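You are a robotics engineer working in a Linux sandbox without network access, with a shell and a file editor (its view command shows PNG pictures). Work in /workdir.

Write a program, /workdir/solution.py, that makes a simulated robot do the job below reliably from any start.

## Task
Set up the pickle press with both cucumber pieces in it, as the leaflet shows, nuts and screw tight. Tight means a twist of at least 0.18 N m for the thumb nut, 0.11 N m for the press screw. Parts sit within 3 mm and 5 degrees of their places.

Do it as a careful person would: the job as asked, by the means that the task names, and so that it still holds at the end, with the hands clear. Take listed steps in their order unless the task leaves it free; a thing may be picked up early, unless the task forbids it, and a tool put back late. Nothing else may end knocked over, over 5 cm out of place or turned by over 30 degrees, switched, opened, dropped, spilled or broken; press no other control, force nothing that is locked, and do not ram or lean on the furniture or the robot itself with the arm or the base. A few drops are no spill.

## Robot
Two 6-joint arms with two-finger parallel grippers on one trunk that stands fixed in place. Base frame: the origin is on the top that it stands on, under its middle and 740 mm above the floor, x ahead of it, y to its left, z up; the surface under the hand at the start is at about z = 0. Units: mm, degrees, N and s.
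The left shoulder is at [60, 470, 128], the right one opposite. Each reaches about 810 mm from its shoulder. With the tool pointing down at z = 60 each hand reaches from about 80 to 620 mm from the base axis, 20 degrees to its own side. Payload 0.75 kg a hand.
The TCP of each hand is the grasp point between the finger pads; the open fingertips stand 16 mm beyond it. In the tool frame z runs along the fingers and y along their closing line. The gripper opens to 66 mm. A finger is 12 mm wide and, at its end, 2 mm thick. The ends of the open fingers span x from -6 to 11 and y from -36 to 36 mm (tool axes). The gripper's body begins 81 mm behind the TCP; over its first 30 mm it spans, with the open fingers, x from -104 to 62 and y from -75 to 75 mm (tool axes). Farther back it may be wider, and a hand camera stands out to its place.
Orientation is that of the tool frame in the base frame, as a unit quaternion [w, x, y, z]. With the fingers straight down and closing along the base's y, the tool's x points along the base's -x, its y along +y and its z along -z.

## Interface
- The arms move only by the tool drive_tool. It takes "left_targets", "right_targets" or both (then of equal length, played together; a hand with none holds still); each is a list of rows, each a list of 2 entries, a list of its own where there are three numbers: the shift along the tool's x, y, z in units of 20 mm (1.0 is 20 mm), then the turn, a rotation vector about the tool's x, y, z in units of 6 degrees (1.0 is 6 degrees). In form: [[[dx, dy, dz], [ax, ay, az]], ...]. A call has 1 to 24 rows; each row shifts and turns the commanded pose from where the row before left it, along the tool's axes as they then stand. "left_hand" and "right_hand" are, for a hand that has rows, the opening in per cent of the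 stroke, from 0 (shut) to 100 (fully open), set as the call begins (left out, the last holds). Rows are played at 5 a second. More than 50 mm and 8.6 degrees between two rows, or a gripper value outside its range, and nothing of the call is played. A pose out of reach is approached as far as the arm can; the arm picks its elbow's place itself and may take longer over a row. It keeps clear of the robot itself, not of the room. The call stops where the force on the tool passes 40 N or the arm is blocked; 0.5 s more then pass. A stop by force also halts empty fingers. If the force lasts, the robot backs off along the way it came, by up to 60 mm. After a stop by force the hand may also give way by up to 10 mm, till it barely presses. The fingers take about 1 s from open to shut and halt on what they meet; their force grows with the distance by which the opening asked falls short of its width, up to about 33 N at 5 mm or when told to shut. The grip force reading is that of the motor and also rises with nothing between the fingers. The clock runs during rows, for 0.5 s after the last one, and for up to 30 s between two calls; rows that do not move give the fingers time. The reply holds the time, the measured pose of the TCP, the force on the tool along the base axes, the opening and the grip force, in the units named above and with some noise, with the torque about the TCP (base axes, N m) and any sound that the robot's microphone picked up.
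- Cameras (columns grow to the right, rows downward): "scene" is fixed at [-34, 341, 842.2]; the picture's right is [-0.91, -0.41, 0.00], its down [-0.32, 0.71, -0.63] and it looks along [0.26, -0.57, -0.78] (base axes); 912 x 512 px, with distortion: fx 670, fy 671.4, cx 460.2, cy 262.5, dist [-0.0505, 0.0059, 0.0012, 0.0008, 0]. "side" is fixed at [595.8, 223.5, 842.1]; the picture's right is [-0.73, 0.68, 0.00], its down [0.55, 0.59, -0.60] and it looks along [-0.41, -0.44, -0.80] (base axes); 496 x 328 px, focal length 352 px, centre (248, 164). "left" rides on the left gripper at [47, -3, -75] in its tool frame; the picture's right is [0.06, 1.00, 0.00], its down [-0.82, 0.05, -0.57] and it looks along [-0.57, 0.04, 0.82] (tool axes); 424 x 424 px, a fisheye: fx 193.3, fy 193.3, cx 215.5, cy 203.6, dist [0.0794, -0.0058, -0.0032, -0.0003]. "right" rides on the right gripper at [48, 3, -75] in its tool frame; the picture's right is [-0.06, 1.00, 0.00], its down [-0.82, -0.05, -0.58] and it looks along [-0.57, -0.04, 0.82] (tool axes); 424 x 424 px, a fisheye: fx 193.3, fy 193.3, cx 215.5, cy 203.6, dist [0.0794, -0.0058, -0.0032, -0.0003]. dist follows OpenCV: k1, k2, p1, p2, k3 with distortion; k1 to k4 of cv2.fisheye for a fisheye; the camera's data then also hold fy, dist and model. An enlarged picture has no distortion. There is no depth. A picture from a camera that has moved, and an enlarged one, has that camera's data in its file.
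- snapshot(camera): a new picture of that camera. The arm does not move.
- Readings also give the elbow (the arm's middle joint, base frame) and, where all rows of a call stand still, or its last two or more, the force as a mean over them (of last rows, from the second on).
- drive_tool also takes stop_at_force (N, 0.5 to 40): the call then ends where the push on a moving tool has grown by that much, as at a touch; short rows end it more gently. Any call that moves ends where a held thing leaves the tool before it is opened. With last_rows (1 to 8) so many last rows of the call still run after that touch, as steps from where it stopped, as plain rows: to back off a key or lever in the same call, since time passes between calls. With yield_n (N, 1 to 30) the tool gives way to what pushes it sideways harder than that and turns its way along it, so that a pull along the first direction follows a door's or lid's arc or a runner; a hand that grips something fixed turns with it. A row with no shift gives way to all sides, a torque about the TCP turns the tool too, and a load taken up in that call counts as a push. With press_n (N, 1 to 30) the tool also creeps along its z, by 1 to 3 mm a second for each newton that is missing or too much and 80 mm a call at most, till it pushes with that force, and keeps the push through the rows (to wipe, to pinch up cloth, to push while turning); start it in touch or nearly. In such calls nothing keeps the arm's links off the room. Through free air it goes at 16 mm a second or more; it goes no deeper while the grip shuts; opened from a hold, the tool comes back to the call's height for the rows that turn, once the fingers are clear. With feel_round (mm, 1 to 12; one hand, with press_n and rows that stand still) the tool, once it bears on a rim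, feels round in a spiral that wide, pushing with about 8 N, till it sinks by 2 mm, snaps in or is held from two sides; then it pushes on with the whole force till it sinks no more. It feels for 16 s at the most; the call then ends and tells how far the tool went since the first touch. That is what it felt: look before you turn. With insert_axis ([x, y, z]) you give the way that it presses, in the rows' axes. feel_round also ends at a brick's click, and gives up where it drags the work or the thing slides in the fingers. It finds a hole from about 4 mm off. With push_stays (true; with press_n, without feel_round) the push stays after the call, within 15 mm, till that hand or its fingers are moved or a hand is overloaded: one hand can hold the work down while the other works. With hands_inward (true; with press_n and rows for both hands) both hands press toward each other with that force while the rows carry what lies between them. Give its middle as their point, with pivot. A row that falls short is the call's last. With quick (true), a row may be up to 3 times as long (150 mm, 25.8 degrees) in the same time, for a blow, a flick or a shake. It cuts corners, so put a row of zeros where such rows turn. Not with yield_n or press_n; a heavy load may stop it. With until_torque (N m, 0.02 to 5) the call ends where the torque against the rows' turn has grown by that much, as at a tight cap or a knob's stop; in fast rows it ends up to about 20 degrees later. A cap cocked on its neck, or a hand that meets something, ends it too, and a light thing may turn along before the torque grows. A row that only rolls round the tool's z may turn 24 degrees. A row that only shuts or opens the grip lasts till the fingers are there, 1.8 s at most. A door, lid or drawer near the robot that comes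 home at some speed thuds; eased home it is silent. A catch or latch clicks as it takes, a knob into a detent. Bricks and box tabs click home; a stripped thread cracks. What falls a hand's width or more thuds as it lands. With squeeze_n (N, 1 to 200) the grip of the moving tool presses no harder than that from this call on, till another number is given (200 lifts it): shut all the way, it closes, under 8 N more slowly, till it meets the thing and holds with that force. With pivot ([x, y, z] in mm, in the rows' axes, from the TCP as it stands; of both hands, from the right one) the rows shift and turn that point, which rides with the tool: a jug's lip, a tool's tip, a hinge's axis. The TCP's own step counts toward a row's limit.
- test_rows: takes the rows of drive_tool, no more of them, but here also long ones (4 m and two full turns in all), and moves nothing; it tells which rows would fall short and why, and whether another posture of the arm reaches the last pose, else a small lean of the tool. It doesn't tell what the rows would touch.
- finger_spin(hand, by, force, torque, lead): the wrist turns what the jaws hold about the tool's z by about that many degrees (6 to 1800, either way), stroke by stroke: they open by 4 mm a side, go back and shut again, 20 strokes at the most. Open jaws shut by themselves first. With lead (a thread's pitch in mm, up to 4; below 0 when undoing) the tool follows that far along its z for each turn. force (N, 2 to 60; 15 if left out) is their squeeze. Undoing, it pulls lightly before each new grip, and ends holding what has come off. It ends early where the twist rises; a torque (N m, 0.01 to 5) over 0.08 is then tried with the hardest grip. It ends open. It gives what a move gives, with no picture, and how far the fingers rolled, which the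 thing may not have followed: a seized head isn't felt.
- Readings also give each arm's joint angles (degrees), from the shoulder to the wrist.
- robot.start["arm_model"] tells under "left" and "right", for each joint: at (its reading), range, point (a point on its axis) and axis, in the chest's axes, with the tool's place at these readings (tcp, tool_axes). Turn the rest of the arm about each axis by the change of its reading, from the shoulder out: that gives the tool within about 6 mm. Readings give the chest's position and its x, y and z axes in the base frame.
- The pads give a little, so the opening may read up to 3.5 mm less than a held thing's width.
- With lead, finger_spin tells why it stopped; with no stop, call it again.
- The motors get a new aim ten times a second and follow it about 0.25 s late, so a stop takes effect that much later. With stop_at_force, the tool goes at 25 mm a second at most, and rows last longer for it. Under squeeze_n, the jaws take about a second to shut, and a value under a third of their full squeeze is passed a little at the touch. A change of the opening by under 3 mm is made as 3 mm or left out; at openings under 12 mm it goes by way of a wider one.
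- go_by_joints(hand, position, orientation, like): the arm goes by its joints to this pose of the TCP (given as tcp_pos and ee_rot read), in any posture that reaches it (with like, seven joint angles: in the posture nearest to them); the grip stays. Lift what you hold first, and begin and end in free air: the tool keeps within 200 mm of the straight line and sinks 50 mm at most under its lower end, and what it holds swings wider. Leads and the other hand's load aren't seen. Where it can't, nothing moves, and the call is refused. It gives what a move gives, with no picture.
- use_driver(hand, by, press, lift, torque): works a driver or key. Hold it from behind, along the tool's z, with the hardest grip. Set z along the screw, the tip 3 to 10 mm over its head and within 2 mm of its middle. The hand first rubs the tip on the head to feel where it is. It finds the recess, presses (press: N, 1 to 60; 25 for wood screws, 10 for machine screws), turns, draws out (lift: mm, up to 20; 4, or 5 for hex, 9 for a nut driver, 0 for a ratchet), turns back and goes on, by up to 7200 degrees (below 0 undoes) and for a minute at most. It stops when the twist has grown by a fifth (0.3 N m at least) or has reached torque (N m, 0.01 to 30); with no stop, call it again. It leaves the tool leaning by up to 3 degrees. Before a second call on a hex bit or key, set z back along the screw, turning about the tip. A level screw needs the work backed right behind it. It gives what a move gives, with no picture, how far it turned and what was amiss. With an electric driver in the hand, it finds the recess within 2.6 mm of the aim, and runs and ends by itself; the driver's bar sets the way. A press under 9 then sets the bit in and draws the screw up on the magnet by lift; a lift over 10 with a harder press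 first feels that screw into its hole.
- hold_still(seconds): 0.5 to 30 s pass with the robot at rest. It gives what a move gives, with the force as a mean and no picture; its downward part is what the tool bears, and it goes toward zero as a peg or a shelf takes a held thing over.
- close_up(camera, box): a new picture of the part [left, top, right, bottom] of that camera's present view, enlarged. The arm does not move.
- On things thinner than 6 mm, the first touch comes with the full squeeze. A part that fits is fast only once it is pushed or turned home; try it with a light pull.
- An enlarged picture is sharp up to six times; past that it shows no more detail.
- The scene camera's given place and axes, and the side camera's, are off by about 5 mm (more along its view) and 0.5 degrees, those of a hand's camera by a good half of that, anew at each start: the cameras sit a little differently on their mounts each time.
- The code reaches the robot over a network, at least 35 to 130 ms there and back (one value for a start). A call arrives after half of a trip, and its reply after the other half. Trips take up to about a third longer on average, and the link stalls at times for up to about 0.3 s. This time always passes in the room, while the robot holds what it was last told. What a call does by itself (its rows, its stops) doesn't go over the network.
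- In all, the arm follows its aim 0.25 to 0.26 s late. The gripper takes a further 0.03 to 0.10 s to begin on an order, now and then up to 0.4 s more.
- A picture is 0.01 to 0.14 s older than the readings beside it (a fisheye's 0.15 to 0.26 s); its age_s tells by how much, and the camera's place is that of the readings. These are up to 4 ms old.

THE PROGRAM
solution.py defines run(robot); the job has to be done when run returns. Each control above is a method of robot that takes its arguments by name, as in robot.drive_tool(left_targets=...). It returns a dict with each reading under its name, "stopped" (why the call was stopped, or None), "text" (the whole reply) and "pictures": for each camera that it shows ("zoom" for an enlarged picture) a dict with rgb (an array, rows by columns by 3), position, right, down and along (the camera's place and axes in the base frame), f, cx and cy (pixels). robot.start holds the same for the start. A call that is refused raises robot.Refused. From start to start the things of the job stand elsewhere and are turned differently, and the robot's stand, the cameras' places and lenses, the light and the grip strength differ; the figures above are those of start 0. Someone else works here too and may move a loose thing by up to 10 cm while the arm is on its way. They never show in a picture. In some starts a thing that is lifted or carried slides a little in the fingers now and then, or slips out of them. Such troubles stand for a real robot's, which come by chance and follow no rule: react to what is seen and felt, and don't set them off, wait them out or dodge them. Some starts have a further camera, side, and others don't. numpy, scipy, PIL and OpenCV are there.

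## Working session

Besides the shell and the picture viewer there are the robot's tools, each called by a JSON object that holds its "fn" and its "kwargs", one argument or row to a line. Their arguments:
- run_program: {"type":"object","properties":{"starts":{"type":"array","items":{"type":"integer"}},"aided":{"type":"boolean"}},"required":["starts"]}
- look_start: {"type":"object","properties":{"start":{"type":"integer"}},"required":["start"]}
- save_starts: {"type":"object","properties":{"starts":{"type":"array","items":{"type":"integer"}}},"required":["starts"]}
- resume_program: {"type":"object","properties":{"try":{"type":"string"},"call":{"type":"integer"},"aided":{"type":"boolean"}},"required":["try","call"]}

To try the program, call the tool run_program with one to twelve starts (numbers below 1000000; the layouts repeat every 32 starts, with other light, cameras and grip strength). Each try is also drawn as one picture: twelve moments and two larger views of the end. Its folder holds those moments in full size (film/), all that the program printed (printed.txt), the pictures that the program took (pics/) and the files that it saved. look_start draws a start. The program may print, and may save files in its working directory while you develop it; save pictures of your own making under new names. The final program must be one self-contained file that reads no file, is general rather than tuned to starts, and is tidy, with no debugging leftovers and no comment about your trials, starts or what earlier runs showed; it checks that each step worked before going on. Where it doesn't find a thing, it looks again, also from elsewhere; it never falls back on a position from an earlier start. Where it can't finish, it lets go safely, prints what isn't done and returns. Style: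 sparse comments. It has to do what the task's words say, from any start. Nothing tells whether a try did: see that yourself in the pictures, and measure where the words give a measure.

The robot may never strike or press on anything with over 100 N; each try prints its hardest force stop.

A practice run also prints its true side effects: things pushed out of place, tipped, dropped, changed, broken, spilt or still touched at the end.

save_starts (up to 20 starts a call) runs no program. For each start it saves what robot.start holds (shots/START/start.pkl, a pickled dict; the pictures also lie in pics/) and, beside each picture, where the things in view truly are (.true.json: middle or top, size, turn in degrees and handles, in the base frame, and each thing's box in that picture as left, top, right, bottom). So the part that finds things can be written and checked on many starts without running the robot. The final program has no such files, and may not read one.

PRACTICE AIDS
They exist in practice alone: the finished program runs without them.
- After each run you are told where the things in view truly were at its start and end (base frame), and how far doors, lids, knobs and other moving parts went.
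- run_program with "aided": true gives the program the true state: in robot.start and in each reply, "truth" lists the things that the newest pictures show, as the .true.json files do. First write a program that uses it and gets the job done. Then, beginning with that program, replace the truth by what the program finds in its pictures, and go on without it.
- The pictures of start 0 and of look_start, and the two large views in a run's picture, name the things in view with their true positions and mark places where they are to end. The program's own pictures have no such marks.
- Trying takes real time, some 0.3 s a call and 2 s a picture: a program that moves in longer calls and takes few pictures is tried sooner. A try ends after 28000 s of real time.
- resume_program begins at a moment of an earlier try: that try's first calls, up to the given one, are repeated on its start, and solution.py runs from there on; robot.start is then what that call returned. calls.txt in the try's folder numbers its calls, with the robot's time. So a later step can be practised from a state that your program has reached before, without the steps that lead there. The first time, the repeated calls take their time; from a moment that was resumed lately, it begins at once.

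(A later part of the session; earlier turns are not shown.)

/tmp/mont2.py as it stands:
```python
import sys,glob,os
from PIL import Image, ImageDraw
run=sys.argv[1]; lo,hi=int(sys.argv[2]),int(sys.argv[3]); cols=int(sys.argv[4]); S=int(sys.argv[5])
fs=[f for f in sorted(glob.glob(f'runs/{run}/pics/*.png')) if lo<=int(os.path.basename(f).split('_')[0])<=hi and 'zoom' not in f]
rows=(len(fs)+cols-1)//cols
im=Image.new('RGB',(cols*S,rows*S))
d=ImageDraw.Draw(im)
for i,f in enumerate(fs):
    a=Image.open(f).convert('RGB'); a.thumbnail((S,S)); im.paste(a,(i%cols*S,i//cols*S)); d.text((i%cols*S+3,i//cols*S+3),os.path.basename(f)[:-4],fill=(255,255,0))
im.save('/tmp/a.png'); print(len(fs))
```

View /tmp/a.png

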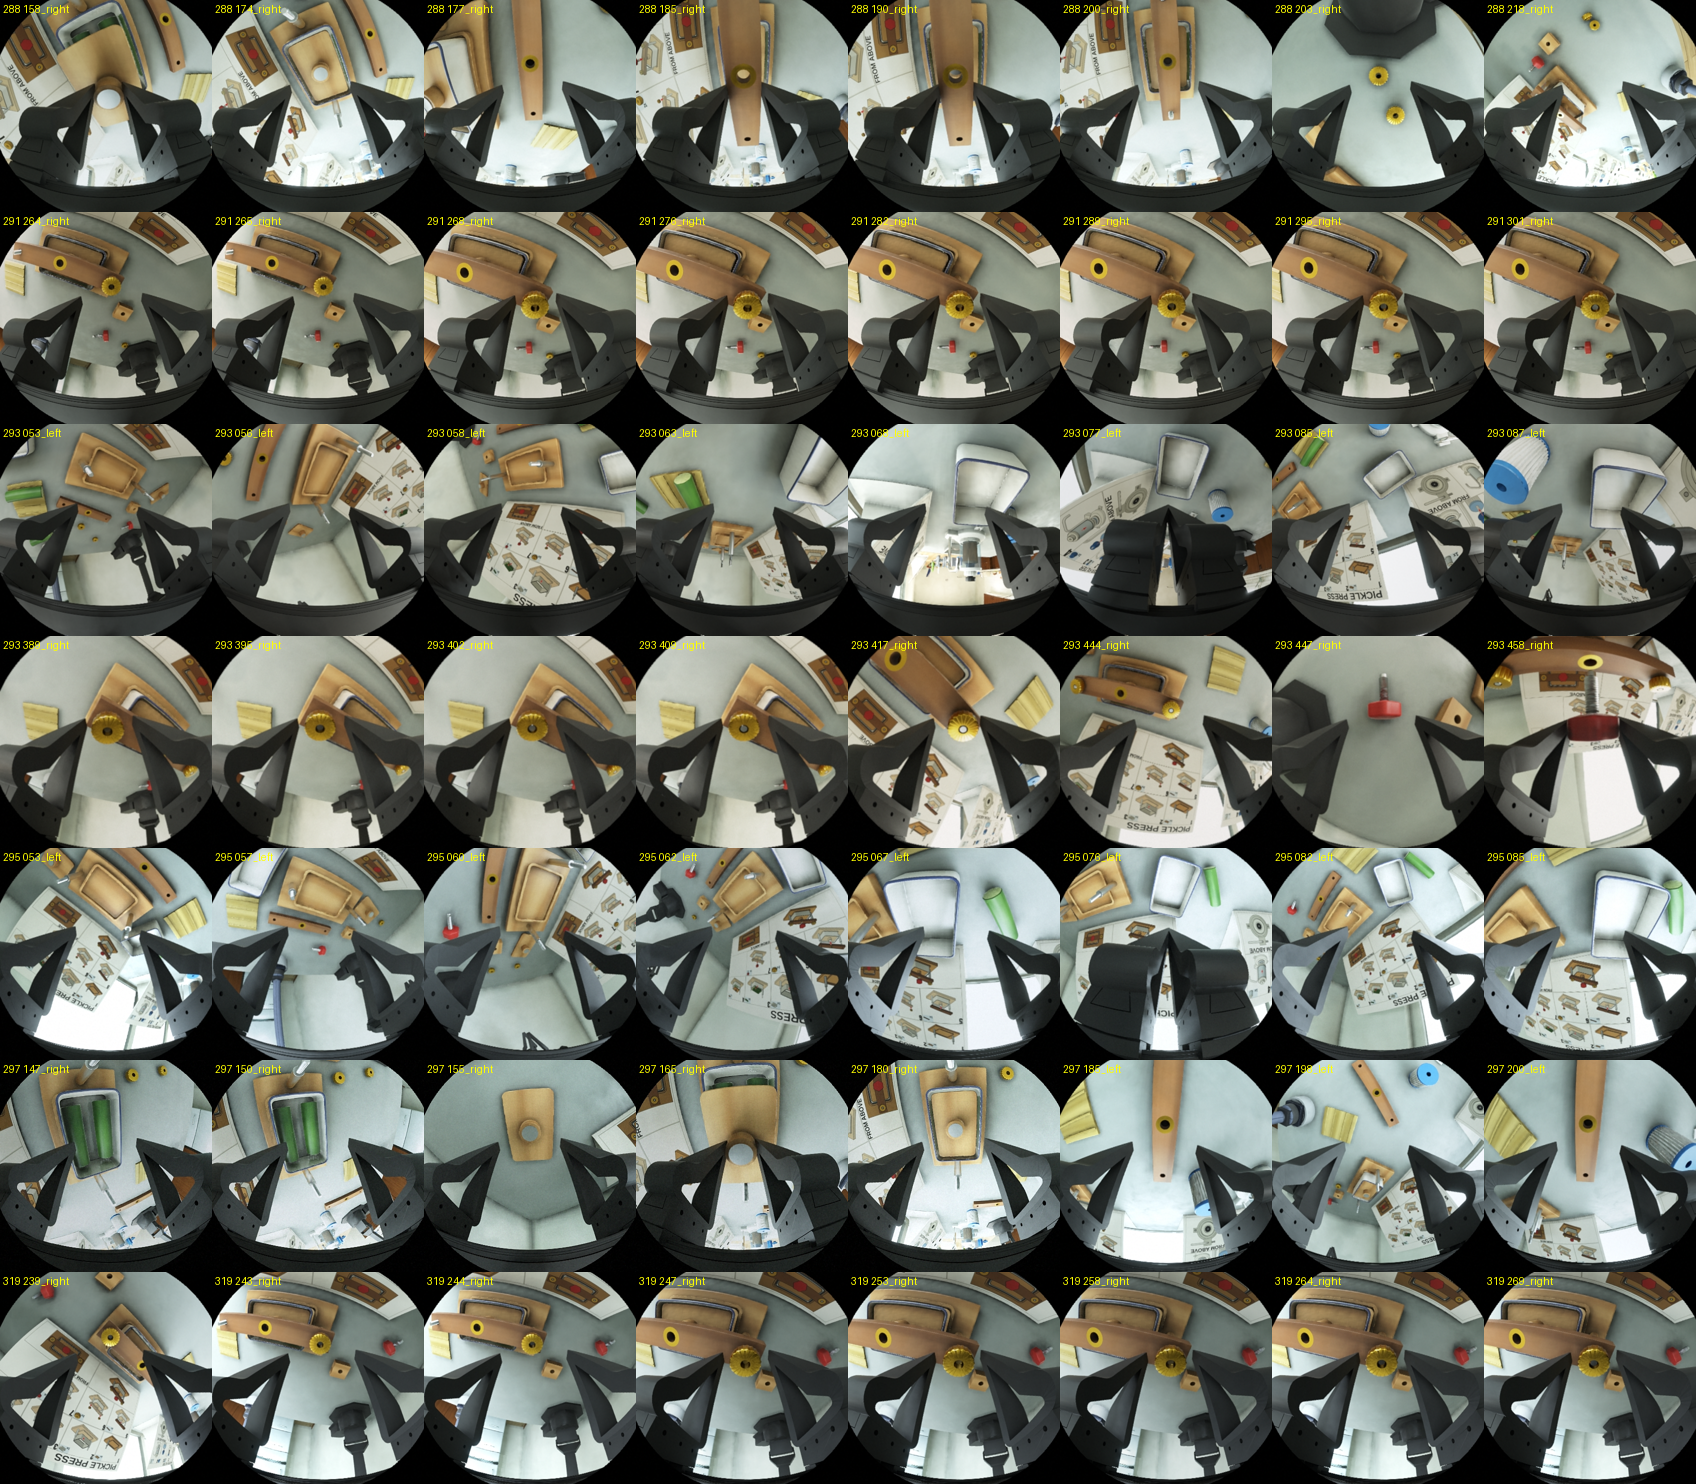

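```bash
cd /workdir && cat src/80_handle.py src/85_thread.py
```

```text
# ---------------------------------------------------------------- picking and placing

IN_HAND = vec(1.5, 0.8, 0.8, 1.0, 1.5, 1.5)
SLID = vec(6, 1.0, 6, 4, 12, 4)
FOLLOW = vec(6, 6, 1.5, 0.3, 0.3, 3)
SEATED, ASKEW = vec(3, 3, 0.5, 0.3, 0.3, 3), vec(6, 6, 6, 5, 5, 6)
LEDGES = {"board": 9, "yoke": YOKE_H, "dish": DISH_FLOOR, "lid": 8, "frame": BASE_TOP}
LENGTHWISE = {"yoke": vec(14, 0, 0), "cucumber": vec(0, 0, 14)}  # their flanks fit anywhere along this
ASTRAY = 6.0
TRIALS = ((0, 0), (0, 0), (1, 1), (-1, -1), (1, -1), (-1, 1))


class Handler(Survey):
    """Takes parts from where they lie to where they belong."""

    def __init__(self, robot):
        super().__init__(robot)
        self.placed, self.guide = [], None

    def other(self, arm):
        return self.arms[self.arms[0] is arm]

    def nearer(self, thing):
        return min(self.arms, key=lambda arm: norm(arm.shoulder - thing.p))

    def use(self, arm):
        self.park(self.other(arm))

    def refit(self, views, thing, guesses, axes=np.eye(3)):
        """Fits the thing anew from guesses (pose, spread, reach); a later one has to do clearly better to count."""
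        best, others = None, self.room.without(thing)
        for T, sigma, reach in guesses:
            trial = Thing(thing.kind, T, sigma)
            trial.axes = axes
            fit(views, [trial], np.geomspace(reach, 1.1, 2 + int(np.log2(reach))), others)
            if trial.support > 0.45 and trial.seen > (1.15 * best.seen if best else 11):
                best = trial
                if best.support > 0.85 and best.seen > 25:
                    break
        if best:
            thing.T, thing.support, thing.seen = best.T, best.support, best.seen
        return bool(best)

    def spot(self, thing, views, area):
        """Looks for a loose part. A small one may lie on something else; one view may take the leaflet's print for it."""
        others, small, finds = self.room.without(thing), thing.kind in ("cucumber", "nut", "screw"), []
        for base in [None] + [t for t in others if small and t.kind in LEDGES]:
            floor = base.p[2] + LEDGES[base.kind] if base else 0
            for found in find(thing.kind, views, others, around(base.p, 125) if base else area, floor, fallen=True):
                middle = apply(found.T, found.skin()).mean(0)
                borne = not base or base.distance(vec(*middle[:2], floor)) < 2
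                printed = small and len(views) == 1 and middle[0] > self.room.home[0, 3] + 115
                if found.support > 0.5 and borne and not printed and all(t.distance(middle) > 3 for t in others):
                    finds.append(found)
        if finds:
            best = max(finds, key=lambda t: t.score * t.support * t.seen)
            thing.T, thing.sigma = best.T, best.sigma
        return bool(finds)

    def search(self, thing, arm):
        """Looks for a part that has gone: near its last place first, then all over the table."""
        for yaw in (0, 70, -70):
            T = arm.vantage(thing.p * (1, 1, 0), 240, yaw)
            if T is not None:
                arm.travel(T, OPEN, still=4)
                if self.spot(thing, [arm.look()], around(thing.p, 200)):
                    return
        for lookouts, seeker in itertools.product((LOOKOUTS, MORE_LOOKOUTS), (arm, self.other(arm))):
            self.use(seeker)
            if self.spot(thing, self.look_round(seeker, lookouts), TABLE):
                return
        raise Failed(f"the {thing.kind} was not found")

    def refresh(self, view, but):
        """Follows the loose things in a view that may have been moved."""
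        for thing in self.room.without(self.room.frame, *self.placed, *but):
            if view.shows(view.project(apply(thing.T, thing.skin()))).mean() > 0.7 and apart(view.T, thing.T) < 260:
                trial = Thing(thing.kind, thing.T, thing.sigma)
                fit([view], [trial], (4, 2), self.room.without(thing))
                if trial.support < 0.35:
                    self.spot(thing, [view], around(thing.p, 140))

    def close_look(self, arm, thing):
        wide = arm.look()
        return [wide, arm.magnify(wide, apply(thing.T, thing.skin()))]

    def approach(self, arm, thing, G):
        """Looks at a part from just short of the hand's pose on it, and returns that pose."""
        self.use(arm)
        planned = thing.T
        arm.travel(arm.within_reach(thing.T @ G @ shift(z=-HOVER)), OPEN, still=4)
        views = self.close_look(arm, thing)
        ways = np.outer((0, 1, -1, 2, -2, 3, -3), LENGTHWISE[thing.kind]) if thing.kind in LENGTHWISE else [vec(0, 0, 0)]
        if not self.refit(views, thing, [(thing.T @ pose(way), thing.sigma, 8) for way in ways]):
            if not self.spot(thing, views[:1], around(thing.p, 150)):
                self.search(thing, arm)
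            raise Retry
        self.refresh(views[0], [thing])
        if thing.kind == "nut":
            thing.T = right_way(views[1], thing)
        if apart(planned, thing.T) > 6 or angle(planned[:3, 2], thing.T[:3, 2]) > 45:
            raise Retry
        return thing.T @ G

    def drag(self, thing):
        """Where no grip will do, the fingertips bear on the part and draw it into the open, or topple a yoke on edge."""
        arm, G, way = dragging(self.arms, self.room, thing)
        T = self.approach(arm, thing, G)
        arm.go(shift(z=12) @ T, opening=20 * (thing.kind != "yoke"))
        arm.go(shift(z=-12) @ T, way @ shift(z=-12) @ T, pace=8, learn=False)
        arm.lift(HOVER, learn=False)
        self.search(thing, arm)

    def pick(self, arm, thing, grip):
        T = self.approach(arm, thing, grip.G)
        if awkwardness(arm, T, grip.opening, [thing]) == np.inf:
            raise Retry
        above = arm.within_reach(T @ shift(z=-min(HOVER, apply(thing.T, thing.skin())[:, 2].max() - T[2, 3] + 22)))
        arm.go(above, opening=grip.opening)
        arm.settle(above, vec(1.5, 1.5, 6, 2, 2, 2), 3)
        free = arm.go(T, pace=15) and norm(between(arm.T, T)[:3]) < 9
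        if not (free and (arm.settle(T, vec(1.4, 1.4, 2, 2, 2, 2), 2) or arm.sink(T))):
            arm.failures.append(T)
            arm.go(arm.within_reach(T @ shift(z=-HOVER)), learn=False)
            raise Retry
        arm.fingers(0, squeeze_n=200)
        if not self.holds(arm, grip):
            arm.failures.append(T)
            self.let_go(arm, grip.width)
            raise Retry
        inside = inv(arm.T) @ thing.T
        inside[1, 3] -= apply(inside, grip.G[:3, 3])[1]
        arm.held, arm.grip, arm.grasp = thing, grip, inv(inside)
        if thing in self.placed:
            self.placed.remove(thing)

    @staticmethod
    def holds(arm, grip):
        return grip.width - 8 < arm.width < grip.width + 5

    def let_go(self, arm, width, room=12.0):
        """Opens the fingers and draws them off the part."""
        arm.held = None
        arm.fingers(max(width, arm.width) + room)
        arm.go(arm.within_reach(arm.T @ shift(z=-HOVER)), pace=25, learn=False)

    def lose(self, arm):
        thing = arm.held
        arm.held = None
        arm.fingers(OPEN)
        self.search(thing, arm)
        raise Retry

    def measure_grasp(self, arm, views, firm=True):
        """Takes from the views how the part sits in the fingers, where it may have slid or pivoted."""
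        thing = arm.held
        pivoted = [(arm.T @ shift(z=4) @ turn(y=by) @ shift(z=-4) @ inv(grasp), SLID, 10)
                   for by in (0, -12, 12, -24, 24) for grasp in [arm.grasp] + [arm.grip.G] * (not firm)]
        seen = self.refit(views, thing, [(thing.T, IN_HAND, 3)] * firm + pivoted, arm.T[:3, :3])
        arm.grasp = inv(thing.T) @ arm.T
        return seen

    def inspect(self, arm, grip):
        """Makes sure of the part in the fingers; returns the wide and the enlarged view."""
        views = self.close_look(arm, arm.held)
        if not self.measure_grasp(arm, views) and grip.width < 8:
            self.lose(arm)
        return views

    def witness(self, arm, own):
        """A hand cannot see a held part lean toward its camera, so the other hand looks from the side."""
        other = self.other(arm)
        self.room.hands = [Thing("hand", arm.T, solids=HULL)]
        T = other.vantage(self.guide.p + (0, 0, 35), 130, slant=45, offset=-25)
        if T is not None:
            other.travel(T, OPEN, still=4)
            self.side_look(other, arm, own)
            self.park(other)
            arm.read(other.reply)
        self.room.hands = []

    def side_look(self, other, arm, own):
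        thing, guide = arm.held, self.guide
        arm.read(other.reply)
        own.q = arm.q
        own.place()
        wide = other.look()
        close = other.magnify(wide, np.vstack([apply(thing.T, thing.skin()), guide.p]))
        for view in (wide, close):
            view.mask |= view.hand_mask(arm.T, arm.width)
        seen = Thing(guide.kind, guide.T, FOLLOW)
        fit([wide, close], [seen], (10, 6, 3, 1.5, 1.1), self.room.without(guide))
        if seen.support > 0.45:
            close.lay_onto(guide, seen.T)
            self.measure_grasp(arm, [own, close], firm=False)

    def carry(self, arm, grip, goal, height, aside=0.0):
        """Takes the held part to this height over a goal, aside so as not to hide it."""
        arm.lift(12, pace=15, learn=False, still=1)
        if self.holds(arm, grip):
            arm.travel(arm.leaning(shift(z=height) @ goal @ arm.grasp @ shift(-aside)), still=4)
        if not self.holds(arm, grip):
            self.lose(arm)

    def lower(self, arm, goal, entry, tolerance):
        """Lets the part down to its goal, lined up where it enters, this much higher; gives the height that is left."""
        T, thing = goal @ arm.grasp, arm.held
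        tip = apply(inv(arm.grasp), (0, 0, SCREW_TIP * (thing.kind == "screw")))
        over = shift(z=max(entry + 5, thing.p[2] - goal[2, 3])) @ T
        arm.go(*[over] * bool(apart(over, arm.T) > 5), shift(z=entry + 5) @ T, pace=15)
        arm.settle(shift(z=entry + 4) @ T, tolerance, tip=tip)
        entered = arm.sink(shift(z=max(entry - 6, -1.5)) @ T, tip, 3)
        if entered and entry > 8 and (thing.kind != "yoke" or self.on_both_studs(arm, shift(z=entry) @ T, tip)):
            if entry > 12:
                arm.go(shift(z=-1) @ T, pace=6, learn=False)
            arm.sink(shift(z=-1) @ T, tip, 3)
        return thing.p[2] - goal[2, 3]

    def on_both_studs(self, arm, T, tip):
        """Eases the yoke on below T until both ends show to follow; on one stud alone it slopes, and would soon bind."""
        yoke = arm.held
        for depth in (6, 8.5, 11):
            if not arm.sink(shift(z=-depth) @ T, tip, 3):
                break
            self.inspect(arm, arm.grip)
            rise = POST_X * abs(yoke.T[2, 0])
            if yoke.p[2] + rise < self.room.frame.p[2] + STUD_TOP - 3.5:
                return True
            if rise > 4:
                break
        return False

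    def move_frame(self, change):
        for thing in [self.room.frame] + self.placed:
            thing.T = change @ thing.T

    def follow(self, views, mark, guess, support, seen=0):
        """Refits a part of the press; where it fits well, all that is built goes along."""
        before = mark.T
        sure = self.refit(views, mark, [(guess, FOLLOW, 6)]) and mark.support > support and mark.seen > seen
        change, mark.T = mark.T @ inv(before), before
        if sure:
            self.move_frame(change)
        return sure

    def follow_frame(self, views):
        """Takes the frame, and a guide on it, as this hand sees them; tells whether the frame is where it was."""
        sure = self.follow(views, self.room.frame, self.room.frame.T, 0.68, 20)
        if self.guide:
            self.follow(views, self.guide, self.guide.T, 0.45)
        return sure

    def find_frame(self, arm):
        """Looks for the frame from above, with a free hand: by its edges near its last place, then by its colour."""
        frame, arm = self.room.frame, self.other(arm) if arm.held else arm
        self.use(arm)
        for yaw, sway in ((0, 0), (65, 16), (-65, -16), (-20, 20), (20, -20)):
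            T = arm.vantage(frame.p, 280, yaw, sway)
            if T is not None:
                arm.travel(T, OPEN, still=4)
                view = arm.look()
                guesses = [scan(view, frame, self.room.without(frame), 120, 4, range(-48, 49, 4))]
                guesses += [nearest(halves(t.T), frame.T) for t in find("frame", [view], (), around(frame.p, 330), count=2)]
                if any(self.follow([view], frame, guess, 0.68, 90) for guess in guesses):
                    return
        raise Failed("the press frame was not found again")

    def hover(self, arm, grip, place, height, aside):
        """Holds the part over its place on the frame, and measures both."""
        frame, thing = self.room.frame, arm.held
        for again in (False, True):
            self.carry(arm, grip, frame.T @ place, height, aside)
            wide, close = self.inspect(arm, grip)
            if self.follow_frame([wide] + ([arm.magnify(wide, apply(frame.T @ place, thing.skin()))] if aside else [])) or again:
                break
            self.find_frame(arm)
            self.use(arm)
        if thing.kind == "screw":
            self.witness(arm, close)

    def build_in(self, arm, grip, place, height, entry, tolerance, near=3.0, aside=0.0):
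        """Takes the held part down to its place on the frame, lifting it to look anew where it catches."""
        thing, planned = arm.held, self.room.frame.T @ place @ grip.G
        for ahead, across in TRIALS:
            self.hover(arm, grip, place, height, aside)
            goal = self.room.frame.T @ place
            changed = (np.abs(between(planned, goal @ arm.grasp)) > (12, 12, 12, 5, 5, 8)).any()
            if changed and awkwardness(arm, goal @ arm.grasp, arm.width, self.room.all(thing.kind)) == np.inf:
                break
            offset = apply(turn(z=heading(-arm.T[:3, 0])), (ahead, across, 0))
            left = self.lower(arm, pose(offset) @ goal, entry, tolerance)
            if not self.holds(arm, grip):
                self.lose(arm)
            if left < near:
                return
        self.put_down(arm, grip)
        raise Retry

    def look_back(self, arm, thing):
        """Views of a part that has been set down; the frame is measured along with it."""
        arm.go(arm.within_reach(shift(z=20) @ arm.T), opening=OPEN, still=4)
        views = self.close_look(arm, thing)
        if not self.follow_frame(views[:1]):
            self.find_frame(arm)
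        return views

    def check(self, arm, thing, place, sigma=SEATED):
        """Tells how far off its place on the frame a part has come to lie; if far, the frame itself may have moved."""
        frame, views = self.room.frame, self.look_back(arm, thing)
        seen = self.refit(views, thing, [(frame.T @ place, sigma, 8), (thing.T, ASKEW, 12)])
        if not seen or apart(frame.T @ place, thing.T) > ASTRAY:
            self.find_frame(arm)
            views = self.close_look(arm, Thing(thing.kind, frame.T @ place))
            if not (self.refit(views, thing, [(frame.T @ place, sigma, 8), (thing.T, ASKEW, 12)]) or seen):
                self.search(thing, arm)
        return between(frame.T @ place, thing.T)

    def set_aside(self, arm, grip, goal):
        thing = arm.held
        self.carry(arm, grip, goal, 25)
        self.refresh(arm.look(), [thing])
        self.lower(arm, goal, 2, ROUGH)
        self.let_go(arm, grip.width)
        thing.T = goal

    def put_down(self, arm, grip):
        """Sets the held part on a free spot of the table."""
        thing, spots = arm.held, []
        for cost, spot in free_spots(self.room, thing):
            cost += awkwardness(arm, spot @ arm.grasp, grip.opening, [thing])
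            spots += [(cost, spot)] * int(cost < np.inf)
            if len(spots) > 30:
                break
        if not spots:
            raise Failed(f"there is no room to put the {thing.kind} down")
        self.set_aside(arm, grip, min(spots, key=lambda s: s[0])[1])

    def advance(self, thing, goals, put):
        """One move of a part; tells whether put, which sets it down on a goal and checks it, is content."""
        move = plan(self.arms, self.room, thing, goals)
        if move.cost == np.inf:
            self.drag(thing)
            return False
        self.pick(move.arm, thing, move.grip)
        if not move.final:
            self.set_aside(move.arm, move.grip, move.goal)
        return move.final and put(move.arm, move.grip, inv(self.room.frame.T) @ move.goal)

    def bring(self, thing, goals, put, arrived=lambda thing: False):
        for _ in range(16):
            with contextlib.suppress(Retry):
                if arrived(thing) or self.advance(thing, goals(), put):
                    self.placed.append(thing)
                    return
        raise Failed(f"the {thing.kind} could not be put in its place")


# ---------------------------------------------------------------- turning threads

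SWEEP, ROLL_STIFFNESS = 162.0, 0.19
TIGHT, LASTING = 0.32, 0.265  # twists as read, with the wrist's friction in them
PAD = vec(1.5, 0, 11)  # off the tool's axis, toward the pads' middle, or they squeeze a round part out
ON_THREAD = vec(3, 3, 1.5, 0.3, 0.3, 0.1)

# The pads' height when the part is home and its growth with the part's, the fingers' opening,
# the part's width over its flats, its pitch, its height when home, and how the arm bears down to keep the frame put.
Thread = namedtuple("Thread", "level rise opening width pitch home press")
THREADS = {"nut": Thread(NUT_END + 10.5, 0.6, 44, 25.9, 1.25, NUT_END, 0.7),
           "screw": Thread(SCREW_END, 0.9, 58, 39.4, 4.0, SCREW_END, 1.8)}


class Turner(Handler):
    """Runs a nut or screw down its thread, stroke by stroke."""

    def height(self, thing):
        """How far the part has still to go down."""
        return thing.p[2] - self.room.frame.p[2] - THREADS[thing.kind].home

    def axle(self, arm, thing, roll):
        """The hand's pose on the part, as upright as the arm can reach."""
        thread = THREADS[thing.kind]
        middle = vec(*thing.p[:2], self.room.frame.p[2] + thread.level + thread.rise * max(self.height(thing), -2))
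        for lean in range(0, 16, 2):
            T = flat(*middle, heading(middle - arm.shoulder)) @ turn(y=-lean) @ DOWN @ shift(z=-PAD[2])
            if arm.reaches(shift(z=4) @ T, 2):
                break
        return T @ turn(z=roll - arm.rig.solve(T)[5]) @ shift(-PAD[0])

    @staticmethod
    def seated(arm, thing):
        return -0.9 < arm.width - THREADS[thing.kind].width < 6

    def sight(self, arm, thing):
        """Finds the part on its thread; where it has moved, the frame has gone with it."""
        view, before = arm.look(), flat(*thing.p, 0)
        scanned = scan(view, Thing(thing.kind, before), (), 18, 1.5)
        seen = self.refit([view], thing, [(before, ON_THREAD, 4), (scanned, ON_THREAD, 3)])
        self.move_frame(shift(*(thing.p - before[:3, 3])[:2]))
        return seen

    def recentre(self, arm, thing):
        """Puts the hand back on the part's axis, or the rolling fingers would sweep the press aside."""
        off, loose = arm.miss(self.axle(arm, thing, arm.q[5]), PAD)[0], vec(4, 4, 3.5, 4, 4, 9)
        if not arm.aim_known or (np.abs(off) > loose).any():
            arm.fingers(THREADS[thing.kind].opening)
            arm.regain_aim()
            if norm(off[:2]) > 4 and not self.sight(arm, thing):
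                return False
            arm.settle(self.axle(arm, thing, arm.q[5]), loose, 3, PAD)
        return True

    def regrip(self, arm, thing, roll, squeeze, pull=(0, 0, 0)):
        """Opens, rolls the hand back, looks where the part is and takes it again; tells whether it has it."""
        thread = THREADS[thing.kind]
        for _ in range(2):
            if not self.recentre(arm, thing):
                break
            arm.drive(arm.resting_rows() + [STILL] + arm.rolling_rows(roll - arm.aim[5]) + [STILL], thread.opening)
            if self.sight(arm, thing):
                arm.settle(self.axle(arm, thing, arm.q[5]), vec(1.5, 1.5, 2.5, 2, 2, 9), 4, PAD)
                arm.drive(arm.resting_rows() + [STILL] * 3, 0, squeeze_n=squeeze)
                if arm.drive(arm.resting_rows(thread.press, pull) + [STILL]) and self.seated(arm, thing):
                    return True
        return False

    def homeward(self):
        """A pull that keeps the strokes from walking the loose frame away."""
        drift = (self.room.frame.p - self.room.home[:3, 3]) * (1, 1, 0)
        return -unit(drift) * np.interp(norm(drift), (0, 9.5), (0, 2.7))

    def stroke(self, arm, thing):
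        """One sweep of the wrist, slower near the end of the thread; tells whether it met resistance."""
        begin, pitch = arm.q[5], THREADS[thing.kind].pitch
        free = arm.drive(arm.rolling_rows(SWEEP - arm.aim[5], 14 if self.height(thing) < pitch + 1 else 23.5), until_torque=0.12)
        thing.T = shift(z=pitch * (begin - arm.q[5]) / 360) @ thing.T
        return not free

    def tighten(self, arm, thing):
        """Turns on by small steps until the wrist feels the twist; where a weak grip slips round, a lasting one will do."""
        felt, slack = [0.0], arm.aim[5] - arm.q[5]
        while arm.aim[5] < 53 and arm.drive(arm.rolling_rows((1.5 * TIGHT - felt[-1]) / ROLL_STIFFNESS)):
            if not self.seated(arm, thing):
                break
            felt.append(max(0, arm.twist + ROLL_STIFFNESS * (arm.aim[5] - arm.q[5] - slack)) / 2)
            if felt[-1] > TIGHT:
                return True
        return np.convolve(felt, np.ones(5) / 5).max() > LASTING

    def straddle(self, arm, thing):
        """Brings the open fingers down beside a part, if it shows from above to sit on its thread."""
        self.use(arm)
        arm.travel(arm.within_reach(self.axle(arm, thing, -SWEEP) @ shift(z=-HOVER)), OPEN, still=4)
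        seen, sure = self.sight(arm, thing), self.follow_frame([arm.look()])
        off = np.abs(apply(inv(self.room.frame.T), thing.p)[:2]) - (POST_X * (thing.kind == "nut"), 0)
        return seen and not (sure and norm(off) > ASTRAY) and arm.go(self.axle(arm, thing, -SWEEP), pace=15)

    def screw_down(self, arm, thing):
        """Turns the part until it is tight; tells whether it came to that."""
        for count in range(10 * self.straddle(arm, thing)):
            if not self.regrip(arm, thing, -SWEEP, 12, self.homeward()):
                break
            resisted = self.stroke(arm, thing)
            if not self.seated(arm, thing):
                break
            if resisted or count == 9:
                return self.regrip(arm, thing, 0, 200) and self.tighten(arm, thing)
        return False

    def ease(self, arm, thing):
        """Undoes a tight part by half a turn, the first bit with the hardest grip."""
        thread, thing.T = THREADS[thing.kind], shift(z=-self.height(thing)) @ thing.T
        for squeeze, by in ((200, 30), (12, SWEEP)) * self.straddle(arm, thing):
            if self.regrip(arm, thing, 0, squeeze):
                arm.drive(arm.rolling_rows(-by, 14))
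                thing.T = shift(z=thread.pitch * by / 360) @ thing.T
        self.let_go(arm, thread.width + 2, 18)

    def fasten(self, arm, thing, place):
        """Lets go of a part at the start of its thread and runs it home; tells whether it stayed on the thread."""
        tight = False
        for tries in itertools.count():
            self.let_go(arm, 0, 20)
            place = shift(z=thing.p[2] - (self.room.frame.T @ place)[2, 3]) @ place
            if norm(self.check(arm, thing, place, ON_THREAD)[:2]) > ASTRAY or self.height(thing) < -14:
                return False
            if tight and self.height(thing) < 4:
                return True
            if tries == 8:
                raise Failed(f"the {thing.kind} does not get tight")
            arm = self.nearer(thing)
            tight = self.screw_down(arm, thing)
```

```bash
cd /workdir && cat runs/077_start293/pics/077_left.json; echo; sed -n 56,100p runs/077_start293/calls.txt | tr '\n' ';'; echo; for r in $(ls runs | grep ^077_); do echo $r $(ls runs/$r/pics/*.png | grep -v zoom | wc -l); done; python3 /tmp/mont2.py 077_start293 61 260 10 170
```

```text
{"position": [500.8, 189.1, 228.0], "right": [-0.9282, -0.3576, -0.1032], "down": [-0.2818, 0.4939, 0.8226], "along": [-0.2432, 0.7926, -0.5591], "f": 193.3, "cx": 215.5, "cy": 203.6, "fy": 193.3, "dist": [0.0794, -0.0058, -0.0032, -0.0003], "model": "fisheye", "age_s": 0.241}
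56 126.4 s drive_tool;57 127.6 s drive_tool;58 129.0 s drive_tool;59 130.0 s drive_tool;60 133.8 s drive_tool;61 133.9 s snapshot;62 134.0 s close_up;63 136.5 s drive_tool;64 137.4 s go_by_joints;65 142.9 s drive_tool;66 144.1 s drive_tool;67 144.2 s snapshot;68 150.2 s drive_tool;69 150.3 s snapshot;70 150.4 s close_up;71 151.8 s drive_tool;72 153.2 s drive_tool;73 154.7 s drive_tool;74 155.9 s drive_tool;75 162.2 s drive_tool;76 163.8 s drive_tool;77 164.0 s snapshot;78 164.1 s close_up;79 165.7 s drive_tool;80 166.9 s drive_tool;81 168.1 s drive_tool;82 169.5 s drive_tool;83 170.7 s drive_tool;84 171.9 s drive_tool;85 173.1 s drive_tool;86 175.8 s drive_tool;87 177.2 s drive_tool;88 178.6 s drive_tool;89 181.2 s drive_tool;90 183.0 s drive_tool;91 184.8 s drive_tool;92 184.9 s snapshot;93 185.1 s close_up;94 195.4 s drive_tool;95 201.0 s drive_tool;96 202.5 s drive_tool;97 202.6 s snapshot;98 202.7 s close_up;99 204.1 s drive_tool;100 205.3 s drive_tool;
077_start288 93
077_start291 92
077_start293 89
077_start295 95
077_start297 91
077_start299 98
077_start301 92
077_start303 89
077_start305 85
077_start307 89
077_start312 91
077_start319 102
24
```

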